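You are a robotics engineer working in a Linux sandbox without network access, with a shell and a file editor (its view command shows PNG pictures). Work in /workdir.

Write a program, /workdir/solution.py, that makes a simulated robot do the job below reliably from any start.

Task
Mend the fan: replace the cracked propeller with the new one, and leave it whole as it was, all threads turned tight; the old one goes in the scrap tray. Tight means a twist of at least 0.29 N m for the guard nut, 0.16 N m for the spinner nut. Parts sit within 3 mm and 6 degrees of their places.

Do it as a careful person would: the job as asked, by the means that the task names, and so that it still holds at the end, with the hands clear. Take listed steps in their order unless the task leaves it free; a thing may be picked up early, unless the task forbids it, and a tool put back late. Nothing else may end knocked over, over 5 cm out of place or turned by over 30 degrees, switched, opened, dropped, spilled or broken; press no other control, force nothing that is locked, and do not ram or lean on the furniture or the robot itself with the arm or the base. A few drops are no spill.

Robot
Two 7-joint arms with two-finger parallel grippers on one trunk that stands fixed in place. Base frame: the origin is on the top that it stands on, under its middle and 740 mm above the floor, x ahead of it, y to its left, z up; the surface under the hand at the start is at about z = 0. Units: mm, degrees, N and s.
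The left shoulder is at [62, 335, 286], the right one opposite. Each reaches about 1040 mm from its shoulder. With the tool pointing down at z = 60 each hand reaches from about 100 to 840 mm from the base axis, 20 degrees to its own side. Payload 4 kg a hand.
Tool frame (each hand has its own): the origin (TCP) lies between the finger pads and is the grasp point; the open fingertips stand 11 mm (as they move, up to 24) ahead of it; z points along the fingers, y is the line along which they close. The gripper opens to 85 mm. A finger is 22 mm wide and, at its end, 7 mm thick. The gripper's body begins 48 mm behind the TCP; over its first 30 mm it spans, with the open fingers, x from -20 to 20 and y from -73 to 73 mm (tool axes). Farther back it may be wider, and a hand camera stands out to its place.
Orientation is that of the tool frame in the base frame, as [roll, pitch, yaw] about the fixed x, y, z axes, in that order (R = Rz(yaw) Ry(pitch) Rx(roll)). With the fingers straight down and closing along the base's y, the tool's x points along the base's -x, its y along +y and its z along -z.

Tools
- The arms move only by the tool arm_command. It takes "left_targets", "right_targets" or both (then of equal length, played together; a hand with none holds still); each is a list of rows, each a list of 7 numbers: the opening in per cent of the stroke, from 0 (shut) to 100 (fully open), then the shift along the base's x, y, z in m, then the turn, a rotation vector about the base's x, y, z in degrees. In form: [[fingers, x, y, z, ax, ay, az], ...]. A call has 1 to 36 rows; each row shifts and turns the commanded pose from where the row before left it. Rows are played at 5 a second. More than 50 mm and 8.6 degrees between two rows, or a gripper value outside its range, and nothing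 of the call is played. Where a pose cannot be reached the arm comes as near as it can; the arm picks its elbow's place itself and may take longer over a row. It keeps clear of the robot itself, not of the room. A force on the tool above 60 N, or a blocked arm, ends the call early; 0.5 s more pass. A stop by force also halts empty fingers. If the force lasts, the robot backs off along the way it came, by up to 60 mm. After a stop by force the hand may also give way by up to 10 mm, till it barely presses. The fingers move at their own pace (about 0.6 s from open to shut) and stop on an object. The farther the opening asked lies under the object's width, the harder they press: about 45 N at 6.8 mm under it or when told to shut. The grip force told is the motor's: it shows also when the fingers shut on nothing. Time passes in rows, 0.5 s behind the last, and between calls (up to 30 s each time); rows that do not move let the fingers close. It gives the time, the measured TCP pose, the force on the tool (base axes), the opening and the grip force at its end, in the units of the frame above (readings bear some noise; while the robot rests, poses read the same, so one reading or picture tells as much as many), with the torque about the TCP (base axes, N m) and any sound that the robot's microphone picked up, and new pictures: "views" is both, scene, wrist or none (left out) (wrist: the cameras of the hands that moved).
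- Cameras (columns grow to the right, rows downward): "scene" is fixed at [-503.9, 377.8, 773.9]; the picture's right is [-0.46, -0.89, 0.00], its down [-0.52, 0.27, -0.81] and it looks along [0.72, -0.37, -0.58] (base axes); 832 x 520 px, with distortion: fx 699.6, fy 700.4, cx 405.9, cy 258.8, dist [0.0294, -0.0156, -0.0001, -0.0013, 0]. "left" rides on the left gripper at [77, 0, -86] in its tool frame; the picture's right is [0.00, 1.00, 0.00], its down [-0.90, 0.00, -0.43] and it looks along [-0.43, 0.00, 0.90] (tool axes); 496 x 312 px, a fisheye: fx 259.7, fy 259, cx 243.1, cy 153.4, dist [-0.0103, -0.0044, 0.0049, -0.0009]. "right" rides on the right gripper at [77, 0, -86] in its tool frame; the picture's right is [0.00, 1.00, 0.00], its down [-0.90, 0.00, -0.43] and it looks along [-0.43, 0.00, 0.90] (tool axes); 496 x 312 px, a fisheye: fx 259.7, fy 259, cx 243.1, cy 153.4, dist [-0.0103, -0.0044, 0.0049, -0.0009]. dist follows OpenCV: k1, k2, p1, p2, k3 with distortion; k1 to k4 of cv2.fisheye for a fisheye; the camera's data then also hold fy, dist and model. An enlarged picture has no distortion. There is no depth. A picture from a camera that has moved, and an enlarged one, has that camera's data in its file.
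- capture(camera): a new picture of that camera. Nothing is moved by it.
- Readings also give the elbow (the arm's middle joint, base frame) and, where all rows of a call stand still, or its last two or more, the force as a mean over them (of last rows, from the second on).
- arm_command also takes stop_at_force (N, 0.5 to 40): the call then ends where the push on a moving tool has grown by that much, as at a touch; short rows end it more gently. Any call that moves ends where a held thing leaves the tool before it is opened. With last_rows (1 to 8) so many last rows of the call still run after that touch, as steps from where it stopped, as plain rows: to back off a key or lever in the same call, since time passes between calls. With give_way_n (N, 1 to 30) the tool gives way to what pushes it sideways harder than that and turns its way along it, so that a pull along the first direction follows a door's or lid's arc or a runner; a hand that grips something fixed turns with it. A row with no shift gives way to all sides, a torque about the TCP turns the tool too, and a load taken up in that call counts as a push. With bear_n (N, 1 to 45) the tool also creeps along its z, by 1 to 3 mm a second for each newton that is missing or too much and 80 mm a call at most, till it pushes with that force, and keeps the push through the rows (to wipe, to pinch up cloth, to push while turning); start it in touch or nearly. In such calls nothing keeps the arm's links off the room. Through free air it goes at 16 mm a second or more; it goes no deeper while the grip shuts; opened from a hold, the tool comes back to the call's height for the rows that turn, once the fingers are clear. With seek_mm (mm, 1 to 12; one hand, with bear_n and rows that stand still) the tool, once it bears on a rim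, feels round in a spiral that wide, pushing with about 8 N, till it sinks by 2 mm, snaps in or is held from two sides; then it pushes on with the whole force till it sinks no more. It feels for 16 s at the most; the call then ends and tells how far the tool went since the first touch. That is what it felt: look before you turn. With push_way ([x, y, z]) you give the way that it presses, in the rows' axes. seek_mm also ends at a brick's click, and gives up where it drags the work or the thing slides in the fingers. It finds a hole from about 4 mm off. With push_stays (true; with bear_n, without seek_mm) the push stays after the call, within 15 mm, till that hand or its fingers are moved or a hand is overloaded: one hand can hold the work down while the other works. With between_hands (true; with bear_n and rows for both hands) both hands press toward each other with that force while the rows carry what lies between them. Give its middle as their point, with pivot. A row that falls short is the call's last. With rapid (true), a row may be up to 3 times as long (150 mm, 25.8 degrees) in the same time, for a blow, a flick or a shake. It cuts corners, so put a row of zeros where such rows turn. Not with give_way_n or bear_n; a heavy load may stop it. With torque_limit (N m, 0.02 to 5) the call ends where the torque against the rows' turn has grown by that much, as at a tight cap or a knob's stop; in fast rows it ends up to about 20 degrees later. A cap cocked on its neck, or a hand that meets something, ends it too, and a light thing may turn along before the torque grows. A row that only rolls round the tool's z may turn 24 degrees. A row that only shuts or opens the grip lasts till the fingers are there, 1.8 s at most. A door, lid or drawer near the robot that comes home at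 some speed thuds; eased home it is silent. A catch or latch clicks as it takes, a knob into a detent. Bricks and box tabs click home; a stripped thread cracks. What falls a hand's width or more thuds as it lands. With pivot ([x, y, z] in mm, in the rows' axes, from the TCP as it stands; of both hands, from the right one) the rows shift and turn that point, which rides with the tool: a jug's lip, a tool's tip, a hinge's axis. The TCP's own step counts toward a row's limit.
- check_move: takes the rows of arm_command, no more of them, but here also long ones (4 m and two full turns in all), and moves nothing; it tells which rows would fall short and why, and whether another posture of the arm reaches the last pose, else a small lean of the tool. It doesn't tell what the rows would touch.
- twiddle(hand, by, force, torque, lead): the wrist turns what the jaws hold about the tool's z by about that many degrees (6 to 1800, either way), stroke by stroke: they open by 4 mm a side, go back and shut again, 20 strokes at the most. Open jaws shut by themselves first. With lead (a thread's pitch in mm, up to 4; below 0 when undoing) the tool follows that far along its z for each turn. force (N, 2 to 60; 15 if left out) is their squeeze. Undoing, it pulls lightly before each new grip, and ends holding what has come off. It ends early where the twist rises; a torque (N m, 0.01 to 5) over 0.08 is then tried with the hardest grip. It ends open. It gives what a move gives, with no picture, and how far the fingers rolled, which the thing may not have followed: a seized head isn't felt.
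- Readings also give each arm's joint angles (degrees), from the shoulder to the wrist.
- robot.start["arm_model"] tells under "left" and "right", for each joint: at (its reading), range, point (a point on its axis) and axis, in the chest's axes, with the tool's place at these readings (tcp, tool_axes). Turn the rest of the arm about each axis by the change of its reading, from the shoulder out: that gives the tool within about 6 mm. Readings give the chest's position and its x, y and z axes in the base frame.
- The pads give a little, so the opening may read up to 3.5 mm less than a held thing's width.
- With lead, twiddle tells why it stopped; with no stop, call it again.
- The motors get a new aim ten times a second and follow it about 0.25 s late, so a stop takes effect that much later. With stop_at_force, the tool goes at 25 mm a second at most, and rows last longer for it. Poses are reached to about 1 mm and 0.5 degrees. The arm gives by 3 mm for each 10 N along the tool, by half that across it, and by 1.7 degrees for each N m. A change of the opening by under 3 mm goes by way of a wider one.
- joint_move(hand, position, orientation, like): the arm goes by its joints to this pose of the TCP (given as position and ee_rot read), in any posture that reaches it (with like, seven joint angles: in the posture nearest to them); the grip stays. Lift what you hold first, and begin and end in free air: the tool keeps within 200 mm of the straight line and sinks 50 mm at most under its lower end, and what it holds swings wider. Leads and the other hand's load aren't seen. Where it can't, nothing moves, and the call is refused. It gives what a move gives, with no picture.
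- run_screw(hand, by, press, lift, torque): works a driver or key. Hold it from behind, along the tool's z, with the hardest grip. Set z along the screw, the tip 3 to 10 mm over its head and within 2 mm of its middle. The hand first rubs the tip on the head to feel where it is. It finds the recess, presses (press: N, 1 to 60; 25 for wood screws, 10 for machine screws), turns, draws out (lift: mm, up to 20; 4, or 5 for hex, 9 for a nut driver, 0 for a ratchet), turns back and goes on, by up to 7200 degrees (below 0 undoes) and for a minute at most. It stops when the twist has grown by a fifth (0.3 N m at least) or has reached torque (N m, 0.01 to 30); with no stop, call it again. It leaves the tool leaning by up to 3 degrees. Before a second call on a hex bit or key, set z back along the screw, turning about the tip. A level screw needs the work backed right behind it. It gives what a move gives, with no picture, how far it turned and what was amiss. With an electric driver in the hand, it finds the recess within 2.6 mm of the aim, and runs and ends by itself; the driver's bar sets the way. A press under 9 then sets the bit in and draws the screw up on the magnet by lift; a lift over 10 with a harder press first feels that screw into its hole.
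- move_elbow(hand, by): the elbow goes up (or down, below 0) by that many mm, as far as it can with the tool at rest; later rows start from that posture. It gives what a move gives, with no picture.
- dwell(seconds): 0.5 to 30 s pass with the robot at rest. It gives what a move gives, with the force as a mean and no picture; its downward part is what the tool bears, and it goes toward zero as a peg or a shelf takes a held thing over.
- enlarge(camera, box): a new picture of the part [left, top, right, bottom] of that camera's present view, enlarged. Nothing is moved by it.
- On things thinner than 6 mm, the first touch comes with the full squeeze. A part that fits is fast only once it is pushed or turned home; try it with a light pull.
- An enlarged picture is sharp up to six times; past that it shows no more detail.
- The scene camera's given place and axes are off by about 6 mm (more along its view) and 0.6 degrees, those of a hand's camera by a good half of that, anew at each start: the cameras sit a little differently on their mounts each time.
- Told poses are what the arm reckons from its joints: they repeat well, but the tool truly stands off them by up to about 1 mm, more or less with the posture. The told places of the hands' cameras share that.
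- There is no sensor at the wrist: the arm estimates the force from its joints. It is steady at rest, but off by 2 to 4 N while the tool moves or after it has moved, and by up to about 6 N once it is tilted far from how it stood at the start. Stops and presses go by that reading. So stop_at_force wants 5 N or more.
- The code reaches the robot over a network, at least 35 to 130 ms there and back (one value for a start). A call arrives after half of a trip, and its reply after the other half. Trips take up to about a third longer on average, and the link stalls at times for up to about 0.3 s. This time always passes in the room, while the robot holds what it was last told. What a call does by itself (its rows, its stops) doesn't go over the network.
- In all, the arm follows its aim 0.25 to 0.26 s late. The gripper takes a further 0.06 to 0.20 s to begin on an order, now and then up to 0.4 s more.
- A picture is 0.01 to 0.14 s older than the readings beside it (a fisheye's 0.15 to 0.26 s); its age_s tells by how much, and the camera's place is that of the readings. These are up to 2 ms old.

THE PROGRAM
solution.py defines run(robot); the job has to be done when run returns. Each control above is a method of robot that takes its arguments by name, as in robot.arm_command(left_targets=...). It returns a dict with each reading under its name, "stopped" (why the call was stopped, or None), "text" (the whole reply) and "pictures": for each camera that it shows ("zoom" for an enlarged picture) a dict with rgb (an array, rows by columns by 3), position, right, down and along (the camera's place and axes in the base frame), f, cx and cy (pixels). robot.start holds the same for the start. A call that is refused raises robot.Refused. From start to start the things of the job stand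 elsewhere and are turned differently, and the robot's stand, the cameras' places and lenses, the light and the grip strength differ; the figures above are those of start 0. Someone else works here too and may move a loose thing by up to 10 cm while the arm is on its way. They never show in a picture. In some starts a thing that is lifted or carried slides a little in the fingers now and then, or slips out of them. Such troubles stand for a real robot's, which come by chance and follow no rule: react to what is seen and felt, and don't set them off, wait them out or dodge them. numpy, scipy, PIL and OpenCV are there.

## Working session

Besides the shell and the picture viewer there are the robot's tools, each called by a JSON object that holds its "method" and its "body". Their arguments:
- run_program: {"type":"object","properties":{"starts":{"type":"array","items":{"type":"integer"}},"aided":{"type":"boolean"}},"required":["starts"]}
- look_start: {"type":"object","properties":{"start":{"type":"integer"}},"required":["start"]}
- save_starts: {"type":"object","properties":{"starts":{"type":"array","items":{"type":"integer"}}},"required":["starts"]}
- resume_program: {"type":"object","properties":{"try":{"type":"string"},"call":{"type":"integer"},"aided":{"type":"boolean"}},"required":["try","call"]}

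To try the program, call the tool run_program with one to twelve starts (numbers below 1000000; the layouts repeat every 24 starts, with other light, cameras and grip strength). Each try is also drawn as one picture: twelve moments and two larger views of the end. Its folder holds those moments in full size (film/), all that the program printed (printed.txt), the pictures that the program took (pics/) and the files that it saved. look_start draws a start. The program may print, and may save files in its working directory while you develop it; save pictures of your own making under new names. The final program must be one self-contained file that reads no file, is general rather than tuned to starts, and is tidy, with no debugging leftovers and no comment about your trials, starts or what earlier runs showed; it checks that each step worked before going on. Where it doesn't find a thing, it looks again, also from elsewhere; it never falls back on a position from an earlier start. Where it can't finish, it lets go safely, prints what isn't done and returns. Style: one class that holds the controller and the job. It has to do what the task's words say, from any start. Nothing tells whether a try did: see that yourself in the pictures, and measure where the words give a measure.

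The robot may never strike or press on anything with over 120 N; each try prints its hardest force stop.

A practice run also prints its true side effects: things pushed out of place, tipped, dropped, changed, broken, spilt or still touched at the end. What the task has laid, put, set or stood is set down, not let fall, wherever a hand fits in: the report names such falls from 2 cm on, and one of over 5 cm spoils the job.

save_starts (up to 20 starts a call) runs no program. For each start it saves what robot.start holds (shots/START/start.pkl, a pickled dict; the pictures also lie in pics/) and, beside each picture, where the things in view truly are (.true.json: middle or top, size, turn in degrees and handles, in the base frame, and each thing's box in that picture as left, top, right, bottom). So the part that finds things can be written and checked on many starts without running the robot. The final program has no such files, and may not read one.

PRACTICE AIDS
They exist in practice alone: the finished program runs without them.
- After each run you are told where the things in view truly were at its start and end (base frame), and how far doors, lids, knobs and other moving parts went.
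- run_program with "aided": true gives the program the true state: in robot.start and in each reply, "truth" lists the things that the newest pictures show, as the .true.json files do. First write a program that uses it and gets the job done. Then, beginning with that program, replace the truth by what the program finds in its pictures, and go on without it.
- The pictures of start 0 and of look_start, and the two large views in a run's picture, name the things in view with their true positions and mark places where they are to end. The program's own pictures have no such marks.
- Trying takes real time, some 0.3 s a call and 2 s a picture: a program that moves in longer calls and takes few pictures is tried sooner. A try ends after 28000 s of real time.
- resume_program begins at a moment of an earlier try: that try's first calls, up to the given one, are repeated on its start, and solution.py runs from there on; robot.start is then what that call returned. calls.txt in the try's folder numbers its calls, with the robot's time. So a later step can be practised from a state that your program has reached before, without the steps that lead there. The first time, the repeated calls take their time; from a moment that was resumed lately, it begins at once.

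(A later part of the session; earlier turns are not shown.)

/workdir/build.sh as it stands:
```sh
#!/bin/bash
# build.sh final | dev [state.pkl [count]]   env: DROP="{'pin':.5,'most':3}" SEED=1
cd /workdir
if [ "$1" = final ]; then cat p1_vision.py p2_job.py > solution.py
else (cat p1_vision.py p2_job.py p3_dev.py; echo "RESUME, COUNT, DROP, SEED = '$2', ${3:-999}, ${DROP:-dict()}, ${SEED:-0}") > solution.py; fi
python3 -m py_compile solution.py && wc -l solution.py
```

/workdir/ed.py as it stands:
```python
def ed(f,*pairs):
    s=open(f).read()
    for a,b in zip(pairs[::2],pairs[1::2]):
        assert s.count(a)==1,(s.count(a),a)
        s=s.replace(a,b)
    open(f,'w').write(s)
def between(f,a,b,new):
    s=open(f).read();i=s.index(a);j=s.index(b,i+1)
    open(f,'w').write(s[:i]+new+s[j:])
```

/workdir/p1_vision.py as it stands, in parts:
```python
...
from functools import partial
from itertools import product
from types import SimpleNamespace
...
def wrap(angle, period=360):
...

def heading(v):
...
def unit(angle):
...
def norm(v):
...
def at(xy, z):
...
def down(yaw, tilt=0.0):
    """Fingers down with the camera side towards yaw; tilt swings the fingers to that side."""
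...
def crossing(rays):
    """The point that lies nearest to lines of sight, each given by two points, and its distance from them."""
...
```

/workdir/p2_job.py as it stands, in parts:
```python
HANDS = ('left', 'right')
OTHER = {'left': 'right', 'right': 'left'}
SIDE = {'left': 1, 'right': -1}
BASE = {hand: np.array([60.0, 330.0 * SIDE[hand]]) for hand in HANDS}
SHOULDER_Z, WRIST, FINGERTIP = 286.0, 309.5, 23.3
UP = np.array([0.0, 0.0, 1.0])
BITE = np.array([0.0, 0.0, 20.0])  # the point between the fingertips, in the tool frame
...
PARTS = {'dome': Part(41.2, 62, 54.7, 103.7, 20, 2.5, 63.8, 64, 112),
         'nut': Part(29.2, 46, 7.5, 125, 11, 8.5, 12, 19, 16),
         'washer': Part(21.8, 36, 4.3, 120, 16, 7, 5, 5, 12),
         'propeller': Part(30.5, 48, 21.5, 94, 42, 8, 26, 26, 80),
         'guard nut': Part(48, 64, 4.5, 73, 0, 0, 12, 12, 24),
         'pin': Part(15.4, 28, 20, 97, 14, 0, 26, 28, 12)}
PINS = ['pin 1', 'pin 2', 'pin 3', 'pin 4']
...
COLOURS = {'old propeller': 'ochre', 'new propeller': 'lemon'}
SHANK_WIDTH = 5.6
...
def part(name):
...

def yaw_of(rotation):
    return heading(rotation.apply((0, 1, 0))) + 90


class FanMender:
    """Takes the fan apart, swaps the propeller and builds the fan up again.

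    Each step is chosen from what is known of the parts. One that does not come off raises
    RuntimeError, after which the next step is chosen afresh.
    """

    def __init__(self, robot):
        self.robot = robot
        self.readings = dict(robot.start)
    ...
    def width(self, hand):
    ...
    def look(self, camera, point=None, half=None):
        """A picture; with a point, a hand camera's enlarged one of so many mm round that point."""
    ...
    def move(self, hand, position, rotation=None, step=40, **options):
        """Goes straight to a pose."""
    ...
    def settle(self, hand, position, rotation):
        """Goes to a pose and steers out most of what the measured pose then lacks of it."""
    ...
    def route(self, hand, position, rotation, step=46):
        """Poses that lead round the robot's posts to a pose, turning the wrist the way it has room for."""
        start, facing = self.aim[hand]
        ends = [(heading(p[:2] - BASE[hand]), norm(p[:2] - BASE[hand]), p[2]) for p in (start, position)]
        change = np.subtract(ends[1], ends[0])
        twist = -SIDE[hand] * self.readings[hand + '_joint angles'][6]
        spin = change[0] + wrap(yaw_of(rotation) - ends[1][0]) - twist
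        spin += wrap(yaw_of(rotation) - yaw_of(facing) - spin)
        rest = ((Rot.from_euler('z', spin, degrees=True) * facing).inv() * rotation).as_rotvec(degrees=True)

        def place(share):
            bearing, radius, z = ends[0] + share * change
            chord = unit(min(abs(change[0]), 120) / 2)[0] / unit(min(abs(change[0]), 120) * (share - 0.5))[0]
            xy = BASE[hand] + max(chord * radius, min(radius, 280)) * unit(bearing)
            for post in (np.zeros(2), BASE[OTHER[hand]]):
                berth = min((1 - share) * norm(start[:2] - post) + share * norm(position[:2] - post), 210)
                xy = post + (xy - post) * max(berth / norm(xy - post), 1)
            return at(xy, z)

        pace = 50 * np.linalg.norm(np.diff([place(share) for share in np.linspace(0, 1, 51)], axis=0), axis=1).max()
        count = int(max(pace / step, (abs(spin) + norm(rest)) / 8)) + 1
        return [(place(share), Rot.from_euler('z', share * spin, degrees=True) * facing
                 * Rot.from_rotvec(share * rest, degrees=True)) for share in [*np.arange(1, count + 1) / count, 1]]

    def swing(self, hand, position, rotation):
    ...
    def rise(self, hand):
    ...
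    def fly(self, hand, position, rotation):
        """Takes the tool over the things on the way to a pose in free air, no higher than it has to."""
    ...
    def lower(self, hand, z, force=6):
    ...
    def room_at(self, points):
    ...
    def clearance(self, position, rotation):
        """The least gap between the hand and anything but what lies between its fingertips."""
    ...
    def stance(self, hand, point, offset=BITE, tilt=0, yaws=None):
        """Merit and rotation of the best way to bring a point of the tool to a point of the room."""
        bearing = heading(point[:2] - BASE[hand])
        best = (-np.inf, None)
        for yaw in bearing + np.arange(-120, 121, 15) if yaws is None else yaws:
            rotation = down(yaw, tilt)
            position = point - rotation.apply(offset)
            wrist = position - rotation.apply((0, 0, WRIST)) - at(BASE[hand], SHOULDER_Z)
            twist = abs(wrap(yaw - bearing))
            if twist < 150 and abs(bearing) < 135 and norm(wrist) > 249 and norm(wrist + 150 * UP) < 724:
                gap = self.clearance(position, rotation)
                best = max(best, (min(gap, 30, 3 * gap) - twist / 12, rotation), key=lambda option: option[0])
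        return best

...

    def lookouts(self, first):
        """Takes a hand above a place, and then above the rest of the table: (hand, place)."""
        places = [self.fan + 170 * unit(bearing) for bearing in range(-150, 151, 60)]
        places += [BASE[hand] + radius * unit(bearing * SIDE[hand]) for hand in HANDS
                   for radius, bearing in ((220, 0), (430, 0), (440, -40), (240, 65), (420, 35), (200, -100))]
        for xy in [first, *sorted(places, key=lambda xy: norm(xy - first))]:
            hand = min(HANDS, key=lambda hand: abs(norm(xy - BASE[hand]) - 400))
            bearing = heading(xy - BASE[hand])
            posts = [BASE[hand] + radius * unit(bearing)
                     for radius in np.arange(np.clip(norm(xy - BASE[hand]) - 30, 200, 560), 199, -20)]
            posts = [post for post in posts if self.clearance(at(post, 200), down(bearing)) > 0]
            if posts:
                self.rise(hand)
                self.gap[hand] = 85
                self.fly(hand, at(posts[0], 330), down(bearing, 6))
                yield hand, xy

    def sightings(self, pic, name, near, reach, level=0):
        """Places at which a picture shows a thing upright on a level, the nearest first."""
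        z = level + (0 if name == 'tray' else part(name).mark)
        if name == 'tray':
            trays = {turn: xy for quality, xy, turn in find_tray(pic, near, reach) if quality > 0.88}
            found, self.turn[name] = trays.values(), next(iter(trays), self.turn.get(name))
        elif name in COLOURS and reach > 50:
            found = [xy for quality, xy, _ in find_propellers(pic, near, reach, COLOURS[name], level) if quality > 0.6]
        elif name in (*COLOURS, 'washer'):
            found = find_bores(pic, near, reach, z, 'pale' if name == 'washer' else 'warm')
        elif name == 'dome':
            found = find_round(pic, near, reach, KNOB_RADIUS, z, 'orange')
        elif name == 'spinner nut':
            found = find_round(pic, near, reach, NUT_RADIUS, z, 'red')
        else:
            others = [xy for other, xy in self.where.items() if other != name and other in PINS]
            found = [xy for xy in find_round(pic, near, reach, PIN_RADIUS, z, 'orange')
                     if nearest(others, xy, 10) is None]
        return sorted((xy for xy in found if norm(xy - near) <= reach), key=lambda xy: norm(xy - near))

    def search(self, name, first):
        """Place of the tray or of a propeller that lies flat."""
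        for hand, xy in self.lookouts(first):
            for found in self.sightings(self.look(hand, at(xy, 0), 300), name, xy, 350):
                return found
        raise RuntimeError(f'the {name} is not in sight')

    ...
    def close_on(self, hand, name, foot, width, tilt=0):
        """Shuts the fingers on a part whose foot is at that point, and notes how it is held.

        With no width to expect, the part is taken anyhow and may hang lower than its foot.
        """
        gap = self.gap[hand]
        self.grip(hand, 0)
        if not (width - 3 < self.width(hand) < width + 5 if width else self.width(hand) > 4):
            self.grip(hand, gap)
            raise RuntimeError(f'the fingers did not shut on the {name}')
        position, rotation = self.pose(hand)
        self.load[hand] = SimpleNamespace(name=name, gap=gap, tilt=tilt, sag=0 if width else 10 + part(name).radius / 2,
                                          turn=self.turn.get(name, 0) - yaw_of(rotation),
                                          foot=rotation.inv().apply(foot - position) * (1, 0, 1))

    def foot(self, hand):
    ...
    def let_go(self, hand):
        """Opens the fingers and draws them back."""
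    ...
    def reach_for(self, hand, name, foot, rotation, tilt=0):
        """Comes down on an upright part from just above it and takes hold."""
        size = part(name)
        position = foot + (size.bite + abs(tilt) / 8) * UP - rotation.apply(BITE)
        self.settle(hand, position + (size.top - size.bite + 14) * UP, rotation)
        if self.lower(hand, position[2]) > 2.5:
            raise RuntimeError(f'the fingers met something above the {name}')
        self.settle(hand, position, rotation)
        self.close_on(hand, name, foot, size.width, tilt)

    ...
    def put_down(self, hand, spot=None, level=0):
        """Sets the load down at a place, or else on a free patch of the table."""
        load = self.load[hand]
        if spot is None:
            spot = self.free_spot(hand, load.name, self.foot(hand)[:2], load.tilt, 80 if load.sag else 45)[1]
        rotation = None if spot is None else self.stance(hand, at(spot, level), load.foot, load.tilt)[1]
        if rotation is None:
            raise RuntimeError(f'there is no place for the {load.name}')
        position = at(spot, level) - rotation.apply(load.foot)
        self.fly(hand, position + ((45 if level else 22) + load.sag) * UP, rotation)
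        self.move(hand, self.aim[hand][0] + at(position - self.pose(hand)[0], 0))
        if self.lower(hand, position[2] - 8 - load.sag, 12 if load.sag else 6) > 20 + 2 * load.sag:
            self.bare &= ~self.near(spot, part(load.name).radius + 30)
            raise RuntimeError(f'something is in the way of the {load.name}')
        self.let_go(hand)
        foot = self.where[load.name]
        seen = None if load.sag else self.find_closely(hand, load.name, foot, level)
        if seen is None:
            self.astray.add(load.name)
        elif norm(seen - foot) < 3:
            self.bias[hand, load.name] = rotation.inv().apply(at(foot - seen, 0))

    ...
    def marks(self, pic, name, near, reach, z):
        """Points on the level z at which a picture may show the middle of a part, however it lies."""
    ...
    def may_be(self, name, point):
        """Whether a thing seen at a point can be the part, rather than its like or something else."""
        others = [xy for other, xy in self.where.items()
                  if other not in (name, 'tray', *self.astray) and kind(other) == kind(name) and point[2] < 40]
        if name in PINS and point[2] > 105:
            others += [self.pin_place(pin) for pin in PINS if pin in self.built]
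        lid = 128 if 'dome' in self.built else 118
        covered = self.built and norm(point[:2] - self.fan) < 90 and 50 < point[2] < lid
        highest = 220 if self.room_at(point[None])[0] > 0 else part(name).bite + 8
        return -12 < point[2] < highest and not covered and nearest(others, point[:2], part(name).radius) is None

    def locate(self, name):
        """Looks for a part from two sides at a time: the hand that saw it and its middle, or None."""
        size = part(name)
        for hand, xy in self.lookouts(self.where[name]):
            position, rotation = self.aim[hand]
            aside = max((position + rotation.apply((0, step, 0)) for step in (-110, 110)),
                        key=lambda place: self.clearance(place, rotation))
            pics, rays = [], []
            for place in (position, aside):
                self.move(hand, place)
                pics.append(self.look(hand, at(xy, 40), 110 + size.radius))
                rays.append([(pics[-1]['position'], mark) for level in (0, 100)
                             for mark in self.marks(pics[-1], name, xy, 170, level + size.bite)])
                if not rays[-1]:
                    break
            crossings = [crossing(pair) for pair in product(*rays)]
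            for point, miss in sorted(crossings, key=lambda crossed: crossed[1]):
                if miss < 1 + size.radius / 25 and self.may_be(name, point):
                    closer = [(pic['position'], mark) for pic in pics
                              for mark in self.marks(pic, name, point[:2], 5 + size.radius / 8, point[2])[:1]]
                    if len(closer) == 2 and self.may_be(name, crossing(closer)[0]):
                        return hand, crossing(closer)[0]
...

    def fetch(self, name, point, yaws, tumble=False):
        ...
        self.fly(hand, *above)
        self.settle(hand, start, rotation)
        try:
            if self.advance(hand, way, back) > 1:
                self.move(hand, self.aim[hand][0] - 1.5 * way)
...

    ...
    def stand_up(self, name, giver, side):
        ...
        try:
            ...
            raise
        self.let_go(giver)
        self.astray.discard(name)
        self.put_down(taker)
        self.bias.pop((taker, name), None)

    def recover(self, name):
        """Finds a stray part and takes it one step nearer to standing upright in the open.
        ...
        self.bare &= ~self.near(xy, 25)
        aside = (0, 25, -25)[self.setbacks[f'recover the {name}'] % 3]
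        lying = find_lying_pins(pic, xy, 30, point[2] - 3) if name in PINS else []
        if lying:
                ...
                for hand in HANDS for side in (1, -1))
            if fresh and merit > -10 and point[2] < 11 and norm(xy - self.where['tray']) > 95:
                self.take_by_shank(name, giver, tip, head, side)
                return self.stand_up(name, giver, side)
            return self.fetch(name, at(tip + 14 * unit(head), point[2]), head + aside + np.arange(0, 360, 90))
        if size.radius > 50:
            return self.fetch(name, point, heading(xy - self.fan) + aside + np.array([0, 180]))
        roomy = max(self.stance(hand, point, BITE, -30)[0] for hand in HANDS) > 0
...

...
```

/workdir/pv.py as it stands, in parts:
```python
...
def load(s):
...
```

```bash
cd /workdir && cp p2_job.py p2_v3b.py && cat > e1.py <<'E'
from ed import *
f='p2_job.py'
ed(f,
"SHOULDER_Z, WRIST, FINGERTIP = 286.0, 309.5, 23.3\n",
"SHOULDER_Z, UPPER_ARM, FOREARM, WRIST, FINGERTIP = 286.0, 421.0, 314.0, 309.5, 23.3\n",
'''def yaw_of(rotation):
    return heading(rotation.apply((0, 1, 0))) + 90
''',
'''def yaw_of(rotation):
    return heading(rotation.apply((0, 1, 0))) + 90


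def reaches(hand, position, rotation):
    """Whether an arm with its elbow up can hold the tool there without stretching, folding or bending too far."""
    wrist = position - rotation.apply((0, 0, WRIST)) - at(BASE[hand], SHOULDER_Z)
    span = norm(wrist)
    if not 249 < span < 724:
        return False
    slope = np.arcsin(wrist[2] / span) - np.arccos((FOREARM ** 2 + span ** 2 - UPPER_ARM ** 2) / (2 * FOREARM * span))
    return at(np.cos(slope) * unit(heading(wrist)), np.sin(slope)) @ rotation.apply(UP) > unit(114)[0]
''',
# route
'''            for post in (np.zeros(2), BASE[OTHER[hand]]):
                berth = min((1 - share) * norm(start[:2] - post) + share * norm(position[:2] - post), 210)
                xy = post + (xy - post) * max(berth / norm(xy - post), 1)
            return at(xy, z)

        pace = 50 * np.linalg.norm(np.diff([place(share) for share in np.linspace(0, 1, 51)], axis=0), axis=1).max()
        count = int(max(pace / step, (abs(spin) + norm(rest)) / 8)) + 1
        return [(place(share), Rot.from_euler('z', share * spin, degrees=True) * facing
                 * Rot.from_rotvec(share * rest, degrees=True)) for share in [*np.arange(1, count + 1) / count, 1]]
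''',
'''            for post, berth in ((np.array([-60, 0]), 270), (BASE[OTHER[hand]], 210)):
                berth = min((1 - share) * norm(start[:2] - post) + share * norm(position[:2] - post), berth)
                xy = post + (xy - post) * max(berth / norm(xy - post), 1)
            return at(xy, z)

        shares = np.linspace(0, 1, 61)
        path = np.array([place(share) for share in shares])
        effort = np.maximum(np.linalg.norm(np.diff(path, axis=0), axis=1) / step, (abs(spin) + norm(rest) + 1) / 480)
        effort = np.append(0, np.cumsum(effort))
        stops = np.interp(np.linspace(0, effort[-1], int(effort[-1]) + 2), effort, shares)
        return [(np.array([np.interp(share, shares, axis) for axis in path.T]),
                 Rot.from_euler('z', share * spin, degrees=True) * facing * Rot.from_rotvec(share * rest, degrees=True))
                for share in [*stops[1:], 1]]
''',
# stance
'''            wrist = position - rotation.apply((0, 0, WRIST)) - at(BASE[hand], SHOULDER_Z)
            twist = abs(wrap(yaw - bearing))
            if twist < 150 and abs(bearing) < 135 and norm(wrist) > 249 and norm(wrist + 150 * UP) < 724:
''',
'''            drawn_back = position - rotation.apply(110 * UP) + 40 * UP
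            twist = abs(wrap(yaw - bearing))
            if twist < 150 and abs(bearing) < 135 and all(reaches(hand, p, rotation) for p in (position, drawn_back)):
''',
# put_down roll
'''        position = at(spot, level) - rotation.apply(load.foot)
        self.fly(hand, position + ((45''',
'''        rotation = rotation * Rot.from_euler('x', load.roll, degrees=True)
        position = at(spot, level) - rotation.apply(load.foot)
        self.fly(hand, position + ((45''',
'''        self.load[hand] = SimpleNamespace(name=name, gap=gap, tilt=tilt, sag=0 if width else 10 + part(name).radius / 2,
                                          turn=self.turn.get(name, 0) - yaw_of(rotation),
                                          foot=rotation.inv().apply(foot - position) * (1, 0, 1))
''',
'''        self.load[hand] = SimpleNamespace(
            name=name, gap=gap, tilt=tilt, roll=0, sag=0 if width else 10 + part(name).radius / 2,
            turn=self.turn.get(name, 0) - yaw_of(rotation), foot=rotation.inv().apply(foot - position) * (1, 0, 1))
''',
'''        self.let_go(giver)
        self.astray.discard(name)
''',
'''        self.let_go(giver)
        if self.width(taker) > PARTS['pin'].width + 1.4:  # it lay on its tip, and its head has jammed at that slant
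            self.load[taker].roll = 17 * SIDE[giver]
            self.load[taker].foot[1] = 6 * SIDE[giver]
        self.astray.discard(name)
''',
# take_by_shank
'''        self.lower(hand, position[2])
        self.settle(hand, position, rotation)
        self.close_on(hand, name, tip, SHANK_WIDTH)
''',
'''        short = self.lower(hand, position[2])
        raised = (short + 1) * UP * (short > 2)
        self.settle(hand, position + raised, rotation)
        self.close_on(hand, name, tip + raised, SHANK_WIDTH)
''',
'''        aside = (0, 25, -25)[self.setbacks[f'recover the {name}'] % 3]
''',
'''        aside = (0, 25, -25, 90, 55, -55)[self.setbacks[f'recover the {name}'] % 6] + np.array([0, 180])
''',
"merit > -10 and point[2] < 11 and norm(xy - self.where['tray']) > 95:",
"merit > -10 and point[2] < 16:",
"head + aside + np.arange(0, 360, 90))", "head + aside)",
"heading(xy - self.fan) + aside + np.array([0, 180]))", "heading(xy - self.fan) + aside)",
# may_be
'''        highest = 220 if self.room_at(point[None])[0] > 0 else part(name).bite + 8
''',
'''        blades = name in PINS and any(norm(point[:2] - self.where[other]) < 78 for other in COLOURS if other in self.where)
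        highest = 11 if blades else 220 if self.room_at(point[None])[0] > 0 else part(name).bite + 8
''',
# fetch
'''        self.settle(hand, start, rotation)
        try:
            if self.advance''',
'''        try:
            self.settle(hand, start, rotation)
            if self.advance''',
# locate
'''        for hand, xy in self.lookouts(self.where[name]):
            position, rotation = self.aim[hand]
            aside = max((position + rotation.apply((0, step, 0)) for step in (-110, 110)),
                        key=lambda place: self.clearance(place, rotation))
            pics, rays = [], []
            for place in (position, aside):
                self.move(hand, place)
                pics.append(self.look(hand, at(xy, 40), 110 + size.radius))
                rays.append([(pics[-1]['position'], mark) for level in (0, 100)
                             for mark in self.marks(pics[-1], name, xy, 170, level + size.bite)])
                if not rays[-1]:
                    break
            crossings = [crossing(pair) for pair in product(*rays)]
''',
'''        for hand, xy, poses in self.lookouts(self.where[name]):
            pics, rays = [], [[], []]
            for pose, seen in zip(poses, rays):
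                if self.look_out(hand, pose):
                    pics.append(self.look(hand, at(xy, 40), 110 + size.radius))
                    seen += [(pics[-1]['position'], mark) for level in (0, 100)
                             for mark in self.marks(pics[-1], name, xy, 170, level + size.bite)]
                if not seen:
                    break
            crossings = [crossing(pair) for pair in product(*rays)]
''',
'''        for hand, xy in self.lookouts(first):
            for found in self.sightings(self.look(hand, at(xy, 0), 300), name, xy, 350):
                return found
''',
'''        for hand, xy, poses in self.lookouts(first):
            if self.look_out(hand, poses[0]):
                for found in self.sightings(self.look(hand, at(xy, 0), 300), name, xy, 350):
                    return found
''')
between(f,'    def lookouts(self, first):','    def sightings(self','''    def lookouts(self, first):
        """A place, and then the rest of the table: (hand, place, two poses from which it can look at that)."""
        places = [self.fan + 170 * unit(bearing) for bearing in range(-150, 151, 60)]
        places += [BASE[hand] + radius * unit(bearing * SIDE[hand]) for hand in HANDS
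                   for radius, bearing in ((220, 0), (430, 0), (440, -40), (240, 65), (420, 35), (200, -100))]
        offsets = [np.zeros(2), *(radius * unit(bearing) for radius in (55, 110) for bearing in range(0, 360, 60))]
        for xy in [first, *sorted(places, key=lambda xy: norm(xy - first))]:
            posts = []
            for hand, offset in product(HANDS, offsets):
                outwards = xy + offset - BASE[hand]
                merit, rotation = self.stance(hand, at(xy + offset, 200), yaws=heading(outwards) + np.arange(-90, 91, 45))
                if merit > -8 and norm(outwards) > 180:
                    posts.append((min(merit, 10) - norm(offset) / 8 - abs(norm(outwards) - 400) / 20, hand,
                                  (at(xy + offset, 330), down(yaw_of(rotation), 6))))
            for (_, hand, pose), (_, same, second) in combinations(sorted(posts, key=lambda post: -post[0]), 2):
                if hand == same and norm(pose[0] - second[0]) > 100:
                    yield hand, xy, (pose, second)
                    break

    def look_out(self, hand, pose):
        """Takes an empty hand to a pose high over the table; False if it does not get there."""
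        self.gap[hand] = 85
        try:
            self.rise(hand)
            self.fly(hand, *pose)
        except RuntimeError:
            return False
        return True

''')
ed('p1_vision.py','from itertools import product','from itertools import combinations, product')
E
python3 e1.py && ./build.sh final && cat t9.py | head -40; grep -n "stand_up" runs/025*/log.txt | grep -E "close_on|let_go" | cut -c1-220 | head -30
```

```text
1323 solution.py
exec(open('p1_vision.py').read()+open('p2_job.py').read())
np.set_printoptions(precision=1,suppress=True)
def mk(fan):
    m=FanMender.__new__(FanMender); m.room=np.full(TABLE.shape[:2],500.); m.seats={}; m.where={}; m.load=dict.fromkeys(HANDS); m.built=list(WHOLE_FAN)
    m.fan=np.array(fan,float); m.main=max(HANDS,key=lambda h:norm(m.fan-BASE[h])); m.axis=dict.fromkeys(HANDS,m.fan); m.lugs=dict.fromkeys(HANDS,44.8); return m
for fan in ((160,50),(160,-150),(160,150),(160,-50),(190,-100)):
    m=mk(fan); out=[]
    for k in range(1,5):
        xy,r,t=m.pin_stance(f'pin {k}'); out.append((round(yaw_of(r)),t,round(m.clearance(at(xy,117)-r.apply(BITE),r))))
    print(fan,m.main,out)
for fan,xy in (((160,50),(47,-195)),((160,50),(21,-173)),((160,50),(109,-160)),((160,50),(-16,-170)),((160,-50),(-17,-164)),((160,-150),(51,-520)),((160,-150),(138,-540))):
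    m=mk(fan); m.built=[]; h,t=m.choose('new propeller',[at(xy,0),at(fan,94)]); me,r=m.stance(h,at(xy,21.5),BITE,t)
    print(fan,xy,h,t,round(me),round(yaw_of(r)),round(m.clearance(at(xy,21.5)-r.apply(BITE),r)))
for fan in ((160,50),(160,-150)):
    m=mk(fan); print(fan)
    for rad in (70,85,100,120,140):
        row=[]
        for b in range(0,360,30):
            point=at(m.fan+rad*unit(b),8); yaws=b+np.array([0,180,-25,25,155,205])
            options=[(*m.stance(hand, point, BITE, tilt, yaws), hand, tilt) for hand in HANDS for tilt in (0,-20,-35,45)]
            merit, rotation, hand, tilt = max(options, key=lambda option: option[0] - abs(option[3]) / 3 - norm(point[:2] - BASE[option[2]]) / 40)
            row.append(f'{merit:5.0f}{hand[0]}{tilt:<3}')
        print(rad,' '.join(row))
runs/025_start27/log.txt:133:85 t=152.2 arm_com l stand_up>close_on>close_on>grip  p [381.5, 28.0, 377.7] r [135.0, -0.1, 0.1] F [-0.6, 2.0, 2.5] w 17.6 q [25, 5, 12, 106, -50, 67, 6]  
runs/025_start27/log.txt:135:86 t=153.6 arm_com r recover>stand_up>let_go>grip  p [380.4, -12.6, 360.3] r [-179.7, -44.6, 89.7] F [0.9, -0.4, -1.8] w 27.9 q [-37, 52, -108, 105, 36, 51, 17]  
runs/025_start27/log.txt:136:87 t=155.1 arm_com r recover>stand_up>let_go>move  p [380.0, -44.4, 391.5] r [-179.6, -44.7, 89.7] F [1.0, -0.2, 0.0] w 27.9 q [-42, 52, -114, 102, 33, 58, 20]  
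runs/025_start27/log.txt:189:123 t=227.5 arm_com r stand_up>close_on>close_on>grip  p [379.3, -27.6, 378.6] r [-135.0, 0.2, 0.1] F [1.1, -1.6, -0.6] w 16.0 q [8, 5, -8, 105, -48, 66, 4]  
runs/025_start27/log.txt:191:124 t=228.7 arm_com l recover>stand_up>let_go>grip  p [379.7, 13.1, 359.2] r [179.9, 44.9, 89.6] F [0.1, 2.4, 1.1] w 27.9 q [25, 6, 9, 107, -51, 63, -83]  
runs/025_start27/log.txt:192:125 t=230.4 arm_com l recover>stand_up>let_go>move  p [380.0, 45.3, 391.3] r [179.9, 44.9, 89.6] F [-0.2, 1.1, 1.4] w 27.9 q [22, 4, 11, 104, -48, 70, -84]  
runs/025_start30/log.txt:102:68 t=135.3 arm_com l stand_up>close_on>close_on>grip  p [380.1, 29.8, 378.0] r [135.0, 0.0, -0.1] F [-1.5, 2.1, -0.4] w 15.5 q [34, 4, 22, 106, -50, 68, 7]  
runs/025_start30/log.txt:104:69 t=136.7 arm_com r recover>stand_up>let_go>grip  p [379.4, -12.3, 359.1] r [-179.8, 45.0, -89.8] F [-1.3, 1.1, -0.6] w 27.9 q [30, 6, 15, 108, -52, 63, -82]  
runs/025_start30/log.txt:105:70 t=138.3 arm_com r recover>stand_up>let_go>move  p [379.6, -45.1, 391.7] r [-179.7, 45.1, -89.8] F [-1.5, 1.6, -0.3] w 27.9 q [27, 3, 17, 105, -49, 70, -84]  
runs/025_start40/log.txt:105:69 t=116.6 arm_com r stand_up>close_on>close_on>grip  p [379.7, -29.0, 378.4] r [-135.0, -0.1, -0.1] F [-1.2, 0.4, -1.9] w 18.1 q [10, 5, -4, 105, -48, 66, 5]  ['head pan, tilt: [-1.4, 63.8]'
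runs/025_start40/log.txt:107:70 t=117.8 arm_com l recover>stand_up>let_go>grip  p [380.1, 12.8, 360.0] r [-180.0, 45.0, 89.9] F [1.0, 2.5, -3.2] w 28.1 q [33, 6, 18, 108, -52, 64, -82]  ['head pan, tilt: [-1.4, 63.8]']
runs/025_start40/log.txt:108:71 t=119.2 arm_com l recover>stand_up>let_go>move  p [379.9, 45.1, 391.8] r [-180.0, 44.9, 89.9] F [-1.0, 1.3, -3.0] w 28.1 q [30, 3, 20, 104, -49, 71, -84]  ['head pan, tilt: [-1.4, 63.8]']
runs/025_start40/log.txt:162:107 t=179.2 arm_com r stand_up>close_on>close_on>grip  p [379.8, -28.9, 378.8] r [-135.0, -0.2, 0.1] F [-1.7, 0.2, -0.8] w 17.6 q [20, 5, 7, 106, -49, 66, 6]  ['head pan, tilt: [-1.4, 63.8]']
runs/025_start40/log.txt:164:108 t=180.4 arm_com l recover>stand_up>let_go>grip  p [379.9, 12.7, 359.7] r [-179.9, 44.9, 89.7] F [-1.3, 3.3, -2.9] w 28.1 q [2, 7, -16, 106, -48, 60, -86]  ['head pan, tilt: [-1.4, 63.8]']
runs/025_start40/log.txt:165:109 t=181.9 arm_com l recover>stand_up>let_go>move  p [380.0, 44.5, 392.0] r [179.9, 44.9, 89.7] F [0.3, 2.2, -3.2] w 28.1 q [-1, 4, -14, 103, -46, 69, -86]  ['head pan, tilt: [-1.4, 63.8]']
runs/025_start40/log.txt:224:149 t=246.6 arm_com r stand_up>close_on>close_on>grip  p [378.9, -28.7, 378.2] r [-134.9, 0.1, -0.2] F [-2.2, 0.9, -1.1] w 15.7 q [12, 5, -3, 106, -49, 66, 5]  ['head pan, tilt: [-1.4, 63.8]'
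runs/025_start40/log.txt:226:150 t=247.7 arm_com l recover>stand_up>let_go>grip  p [380.3, 12.8, 360.1] r [-179.6, 45.0, 90.0] F [-1.3, 4.7, -2.1] w 28.1 q [0, 8, -18, 106, -48, 60, -86]  ['head pan, tilt: [-1.4, 63.8]']
runs/025_start40/log.txt:227:151 t=249.3 arm_com l recover>stand_up>let_go>move  p [380.1, 44.1, 392.1] r [-179.9, 45.0, 90.0] F [-0.8, 2.2, -1.6] w 28.1 q [-3, 4, -16, 103, -46, 69, -86]  ['head pan, tilt: [-1.4, 63.8]'
runs/025_start40/log.txt:344:228 t=384.1 arm_com r stand_up>close_on>close_on>grip  p [379.9, -29.0, 378.4] r [-135.1, 0.1, 0.3] F [-2.5, -0.6, -0.6] w 17.3 q [15, 5, 1, 105, -49, 66, 5]  ['head pan, tilt: [-1.4, 63.8]']
runs/025_start40/log.txt:346:229 t=385.5 arm_com l recover>stand_up>let_go>grip  p [380.3, 12.8, 360.6] r [179.4, -44.8, -89.4] F [-1.7, 2.6, -2.5] w 28.1 q [-42, 36, -95, 105, 6, 44, 44]  ['head pan, tilt: [-1.4, 63.8]'
runs/025_start40/log.txt:347:230 t=387.1 arm_com l recover>stand_up>let_go>move  p [380.0, 44.5, 391.7] r [179.4, -44.8, -89.4] F [0.0, 0.9, -3.5] w 28.1 q [-50, 37, -100, 102, 5, 51, 46]  ['head pan, tilt: [-1.4, 63.8]'
runs/025_start40/log.txt:402:266 t=454.4 arm_com r stand_up>close_on>close_on>grip  p [379.0, -28.4, 377.8] r [-135.0, 0.0, 0.2] F [-3.4, 1.0, -0.4] w 15.9 q [11, 5, -3, 105, -48, 66, 5]  ['head pan, tilt: [-1.4, 63.8]']
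runs/025_start40/log.txt:404:267 t=455.7 arm_com l recover>stand_up>let_go>grip  p [379.4, 12.1, 359.8] r [-179.9, 44.9, 90.1] F [-1.1, 3.5, -2.0] w 28.1 q [0, 7, -19, 107, -48, 60, -86]  ['head pan, tilt: [-1.4, 63.8]']
runs/025_start40/log.txt:405:268 t=457.3 arm_com l recover>stand_up>let_go>move  p [380.1, 44.5, 391.3] r [-180.0, 44.9, 90.0] F [-0.9, 2.0, -2.7] w 28.1 q [-3, 4, -16, 104, -46, 68, -86]  ['head pan, tilt: [-1.4, 63.8]'
runs/025_start57/log.txt:182:118 t=212.0 arm_com r stand_up>close_on>close_on>grip  p [381.4, -28.6, 377.7] r [-134.9, -0.1, 0.2] F [0.2, -1.2, -0.6] w 15.6 q [17, 5, 3, 105, -49, 66, 6]  
runs/025_start57/log.txt:184:119 t=213.3 arm_com l recover>stand_up>let_go>grip  p [380.6, 12.5, 360.1] r [-179.4, -45.2, -90.0] F [-1.0, 1.7, 2.3] w 28.1 q [14, 6, -3, 108, -50, 61, 96]  
runs/025_start57/log.txt:185:120 t=214.9 arm_com l recover>stand_up>let_go>move  p [380.2, 44.3, 392.0] r [-179.4, -45.2, -90.0] F [-0.9, 1.1, 2.2] w 28.1 q [11, 3, -1, 104, -48, 69, 95]  
runs/025_start57/log.txt:295:190 t=343.3 arm_com r stand_up>close_on>close_on>grip  p [381.8, -28.5, 377.6] r [-135.1, 0.3, -0.1] F [1.2, -2.9, 1.4] w 15.6 q [28, 5, 15, 105, -50, 68, 6]  
runs/025_start57/log.txt:297:191 t=344.9 arm_com l recover>stand_up>let_go>grip  p [379.8, 13.0, 358.9] r [-180.0, -44.9, -90.0] F [-1.6, 0.4, 0.8] w 28.1 q [-4, 8, -24, 107, -47, 59, 94]  
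runs/025_start57/log.txt:298:192 t=346.5 arm_com l recover>stand_up>let_go>move  p [379.1, 45.0, 390.9] r [-179.9, -44.9, -90.1] F [-0.4, 2.0, 1.2] w 28.1 q [-8, 4, -21, 104, -46, 68, 94]  
```

```bash
cd /workdir && python3 t9.py && cat > t10.py <<'E'
import pickle,glob,time
exec(open('p1_vision.py').read()+open('p2_job.py').read())
np.set_printoptions(precision=0,suppress=True,linewidth=200)
for run in ('025_start27','025_start30','025_start40','025_start57'):
    f=sorted(glob.glob(f'runs/{run}/state*.pkl'))[5]
    m=FanMender.__new__(FanMender); m.__dict__.update(pickle.load(open(f,'rb')))
    t=time.time(); L=list(m.lookouts(np.array([312.,311.])))
    print(run,m.fan,len(L),round(time.time()-t,1))
    print('  ',' '.join(f"{h[0]}{xy}{p[0][0][:2]-xy}{yaw_of(p[0][1]):.0f}" for h,xy,p in L).replace('.',''))
# routes
rng=np.random.default_rng(0); worst=0;wr=0;near=999
for i in range(600):
    hand=HANDS[i%2]
    P=[]
    while len(P)<2:
        xy=rng.uniform((-100,-700),(620,700)); 
        if 180<norm(xy-BASE[hand])<660 and abs(heading(xy-BASE[hand]))<135 and norm(xy)>110 and norm(xy-BASE[OTHER[hand]])>130: P.append(xy)
    m.aim[hand]=(at(P[0],300),down(heading(P[0]-BASE[hand])+rng.uniform(-100,100)))
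    m.readings[hand+'_joint angles'][6]=-SIDE[hand]*wrap(yaw_of(m.aim[hand][1])-heading(P[0]-BASE[hand]))
    R=down(heading(P[1]-BASE[hand])+rng.uniform(-100,100),rng.uniform(-30,30))
    poses=[m.aim[hand]]+m.route(hand,at(P[1],430),R)
    assert norm(poses[-1][0]-at(P[1],430))<1e-3 and (poses[-1][1]*R.inv()).magnitude()<1e-6
    worst=max(worst,max(norm(a[0]-b[0]) for a,b in zip(poses,poses[1:]))); wr=max(wr,max(np.degrees((a[1]*b[1].inv()).magnitude()) for a,b in zip(poses,poses[1:])))
    near=min(near,min(norm(p[0][:2]) for p in poses))
print(worst,wr,near)
E
python3 t10.py
```

```text
(160, 50) right [(45, 0, 8), (135, 0, 8), (45, 0, 8), (135, 0, 8)]
(160, -150) left [(225, 0, 8), (-45, 0, 8), (45, -12, 2), (-45, 0, 8)]
(160, 150) right [(45, 0, 8), (-45, -12, 2), (45, 0, 8), (135, 0, 8)]
(160, -50) left [(225, 0, 8), (-45, 0, 8), (225, 0, 8), (-45, 0, 8)]
(190, -100) left [(225, 0, 8), (-45, 0, 8), (45, 0, 8), (-45, 0, 8)]
(160, 50) (47, -195) left 0 10 149 20
(160, 50) (21, -173) left 0 26 221 32
(160, 50) (109, -160) left 0 27 -54 30
(160, 50) (-16, -170) left 0 28 231 46
(160, -50) (-17, -164) left 0 29 246 32
(160, -150) (51, -520) right -15 30 267 67
(160, -150) (138, -540) right -8 30 -70 69
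(160, 50)
70   -28l-35   -27r-35   -29l45    -70r0     -34r45    -38r-35   -75r0     -73l0     -36l-35   -25l-35   -24l-35   -26l-35
85   -12l-35   -15l-35   -30l45    -62r-20   -39r-35   -37r-35  -129l0    -126l0     -35l-35    -9l-35    -8l-35   -10l-35
100     8l-35     5l-35    -4l-35   -23r-20    -2r-35     0r-35  -103l0    -104l0      -2l-35    11l-35    12l-35    10l-35
120    24l-35    22l-35    19l-35     3r-20    -1r-20    11r-35  -102l0     -95l0      -4l-20    21l-35    28l-35    26l-35
140    26l-20    24l-20    29r-20    20r-20   -14r-20    18r-20  -137l0    -146r0       8l-20    29l-20    29l-20    28l-20
(160, -150)
70   -27r-35   -25r-35   -24r-35   -25r-35   -36r-35   -44r45    -31r45    -29l-35   -87l0     -70l0     -31r45    -29r-35
85   -11r-35    -9r-35    -8r-35    -9r-35   -37r-35   -53r-35   -15r-35   -17l-35  -128l0    -124l0     -31r45    -13r-35
100     9r-35    10r-35    12r-35    11r-35   -47r-20   -74r-20     5r-35    -4l-35  -157l0     -96l0       5r-35     7r-35
120    25r-35    27r-35    28r-35    22r-35   -66r0     -72l0      17l-35    -3r45   -157l0     -12r45     21r-35    23r-35
140    27r-20    28r-20    30r-20    28r-35   -62r0     -86r0      23l-35    -2r45   -160l0      -8r45     24r-35    25r-20
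025_start27 [159.  51.] 18 4.1
   l[312 311][-28  48]7 l[280 330][0 0]0 l[306 136][0 0]232 r[159 221][0 0]-10 l[404 571][-55  95]49 l[397  47][0 0]-40 l[161 548][0 0]65 r[ 25 133][0 0]94 r[306 -34][0 0]50 r[ 12 136][0 0]6 r[397 -47][0 0]40 l[ 159 -119][0 0]-78 l[ 12 -34][ 28 -48]267 l[  25 -133][0 0]266 r[ 280 -330][0 0]0 r[ 490 -330][0 0]90 r[ 161 -548][0 0]25 r[ 404 -571][0 0]55
025_start30 [ 160. -150.] 16 3.8
   l[312 311][0 0]-4 l[280 330][0 0]0 l[490 330][0 0]90 l[404 571][ 55 -95]-70 r[160  20][0 0]74 r[ 25 133][0 0]4 l[307 -65][-28  48]-13 l[ 13 -65][-28 -48]-10 l[  25 -133][0 0]-49 r[ 307 -235][-28  48]-12 l[  13 -235][55 95]226 r[ 280 -330][0 0]0 r[ 160 -320][110   0]-42 r[ 490 -330][0 0]-45 r[ 161 -548][0 0]-65 r[ 404 -571][0 0]-35
025_start40 [160. 150.] 17 3.9
   l[312 311][-28 -48]-17 l[280 330][0 0]0 l[307 235][-28 -48]12 l[160 320][110   0]-3 l[307  65][0 0]-47 l[404 571][-55  95]94 l[397  47][0 0]-85 l[161 548][0 0]65 r[ 13 235][ 55 -95]44 r[ 25 133][0 0]49 l[160 -20][0 0]-74 r[397 -47][0 0]40 r[13 65][-27  48]10 l[  25 -133][0 0]266 r[ 280 -330][0 0]0 r[ 490 -330][-55   0]0 r[ 404 -571][55 95]-65
025_start57 [161. -50.] 18 4.1
   l[312 311][0 0]41 l[280 330][0 0]0 l[490 330][0 0]90 r[161 120][0 0]77 l[404 571][0 0]-55 l[308  35][0 0]-50 l[397  47][-110    0]219 l[161 548][0 0]-25 r[ 25 133][0 0]49 r[397 -47][-110    0]141 r[14 35][28 48]93 r[ 308 -135][0 0]38 l[  25 -133][0 0]266 l[  14 -135][0 0]264 l[ 161 -220][0 0]10 r[ 280 -330][0 0]0 r[ 490 -330][0 0]-45 r[ 404 -571][0 0]235
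45.99886222924386 7.850850625363366 87.55171037268009
```

```bash
cd /workdir && DROP="{'pin':.06,'dome':.35,'nut':.5,'washer':.4,'propeller':.3,'most':4}" SEED=3 ./build.sh dev
```

```text
1424 solution.py
```

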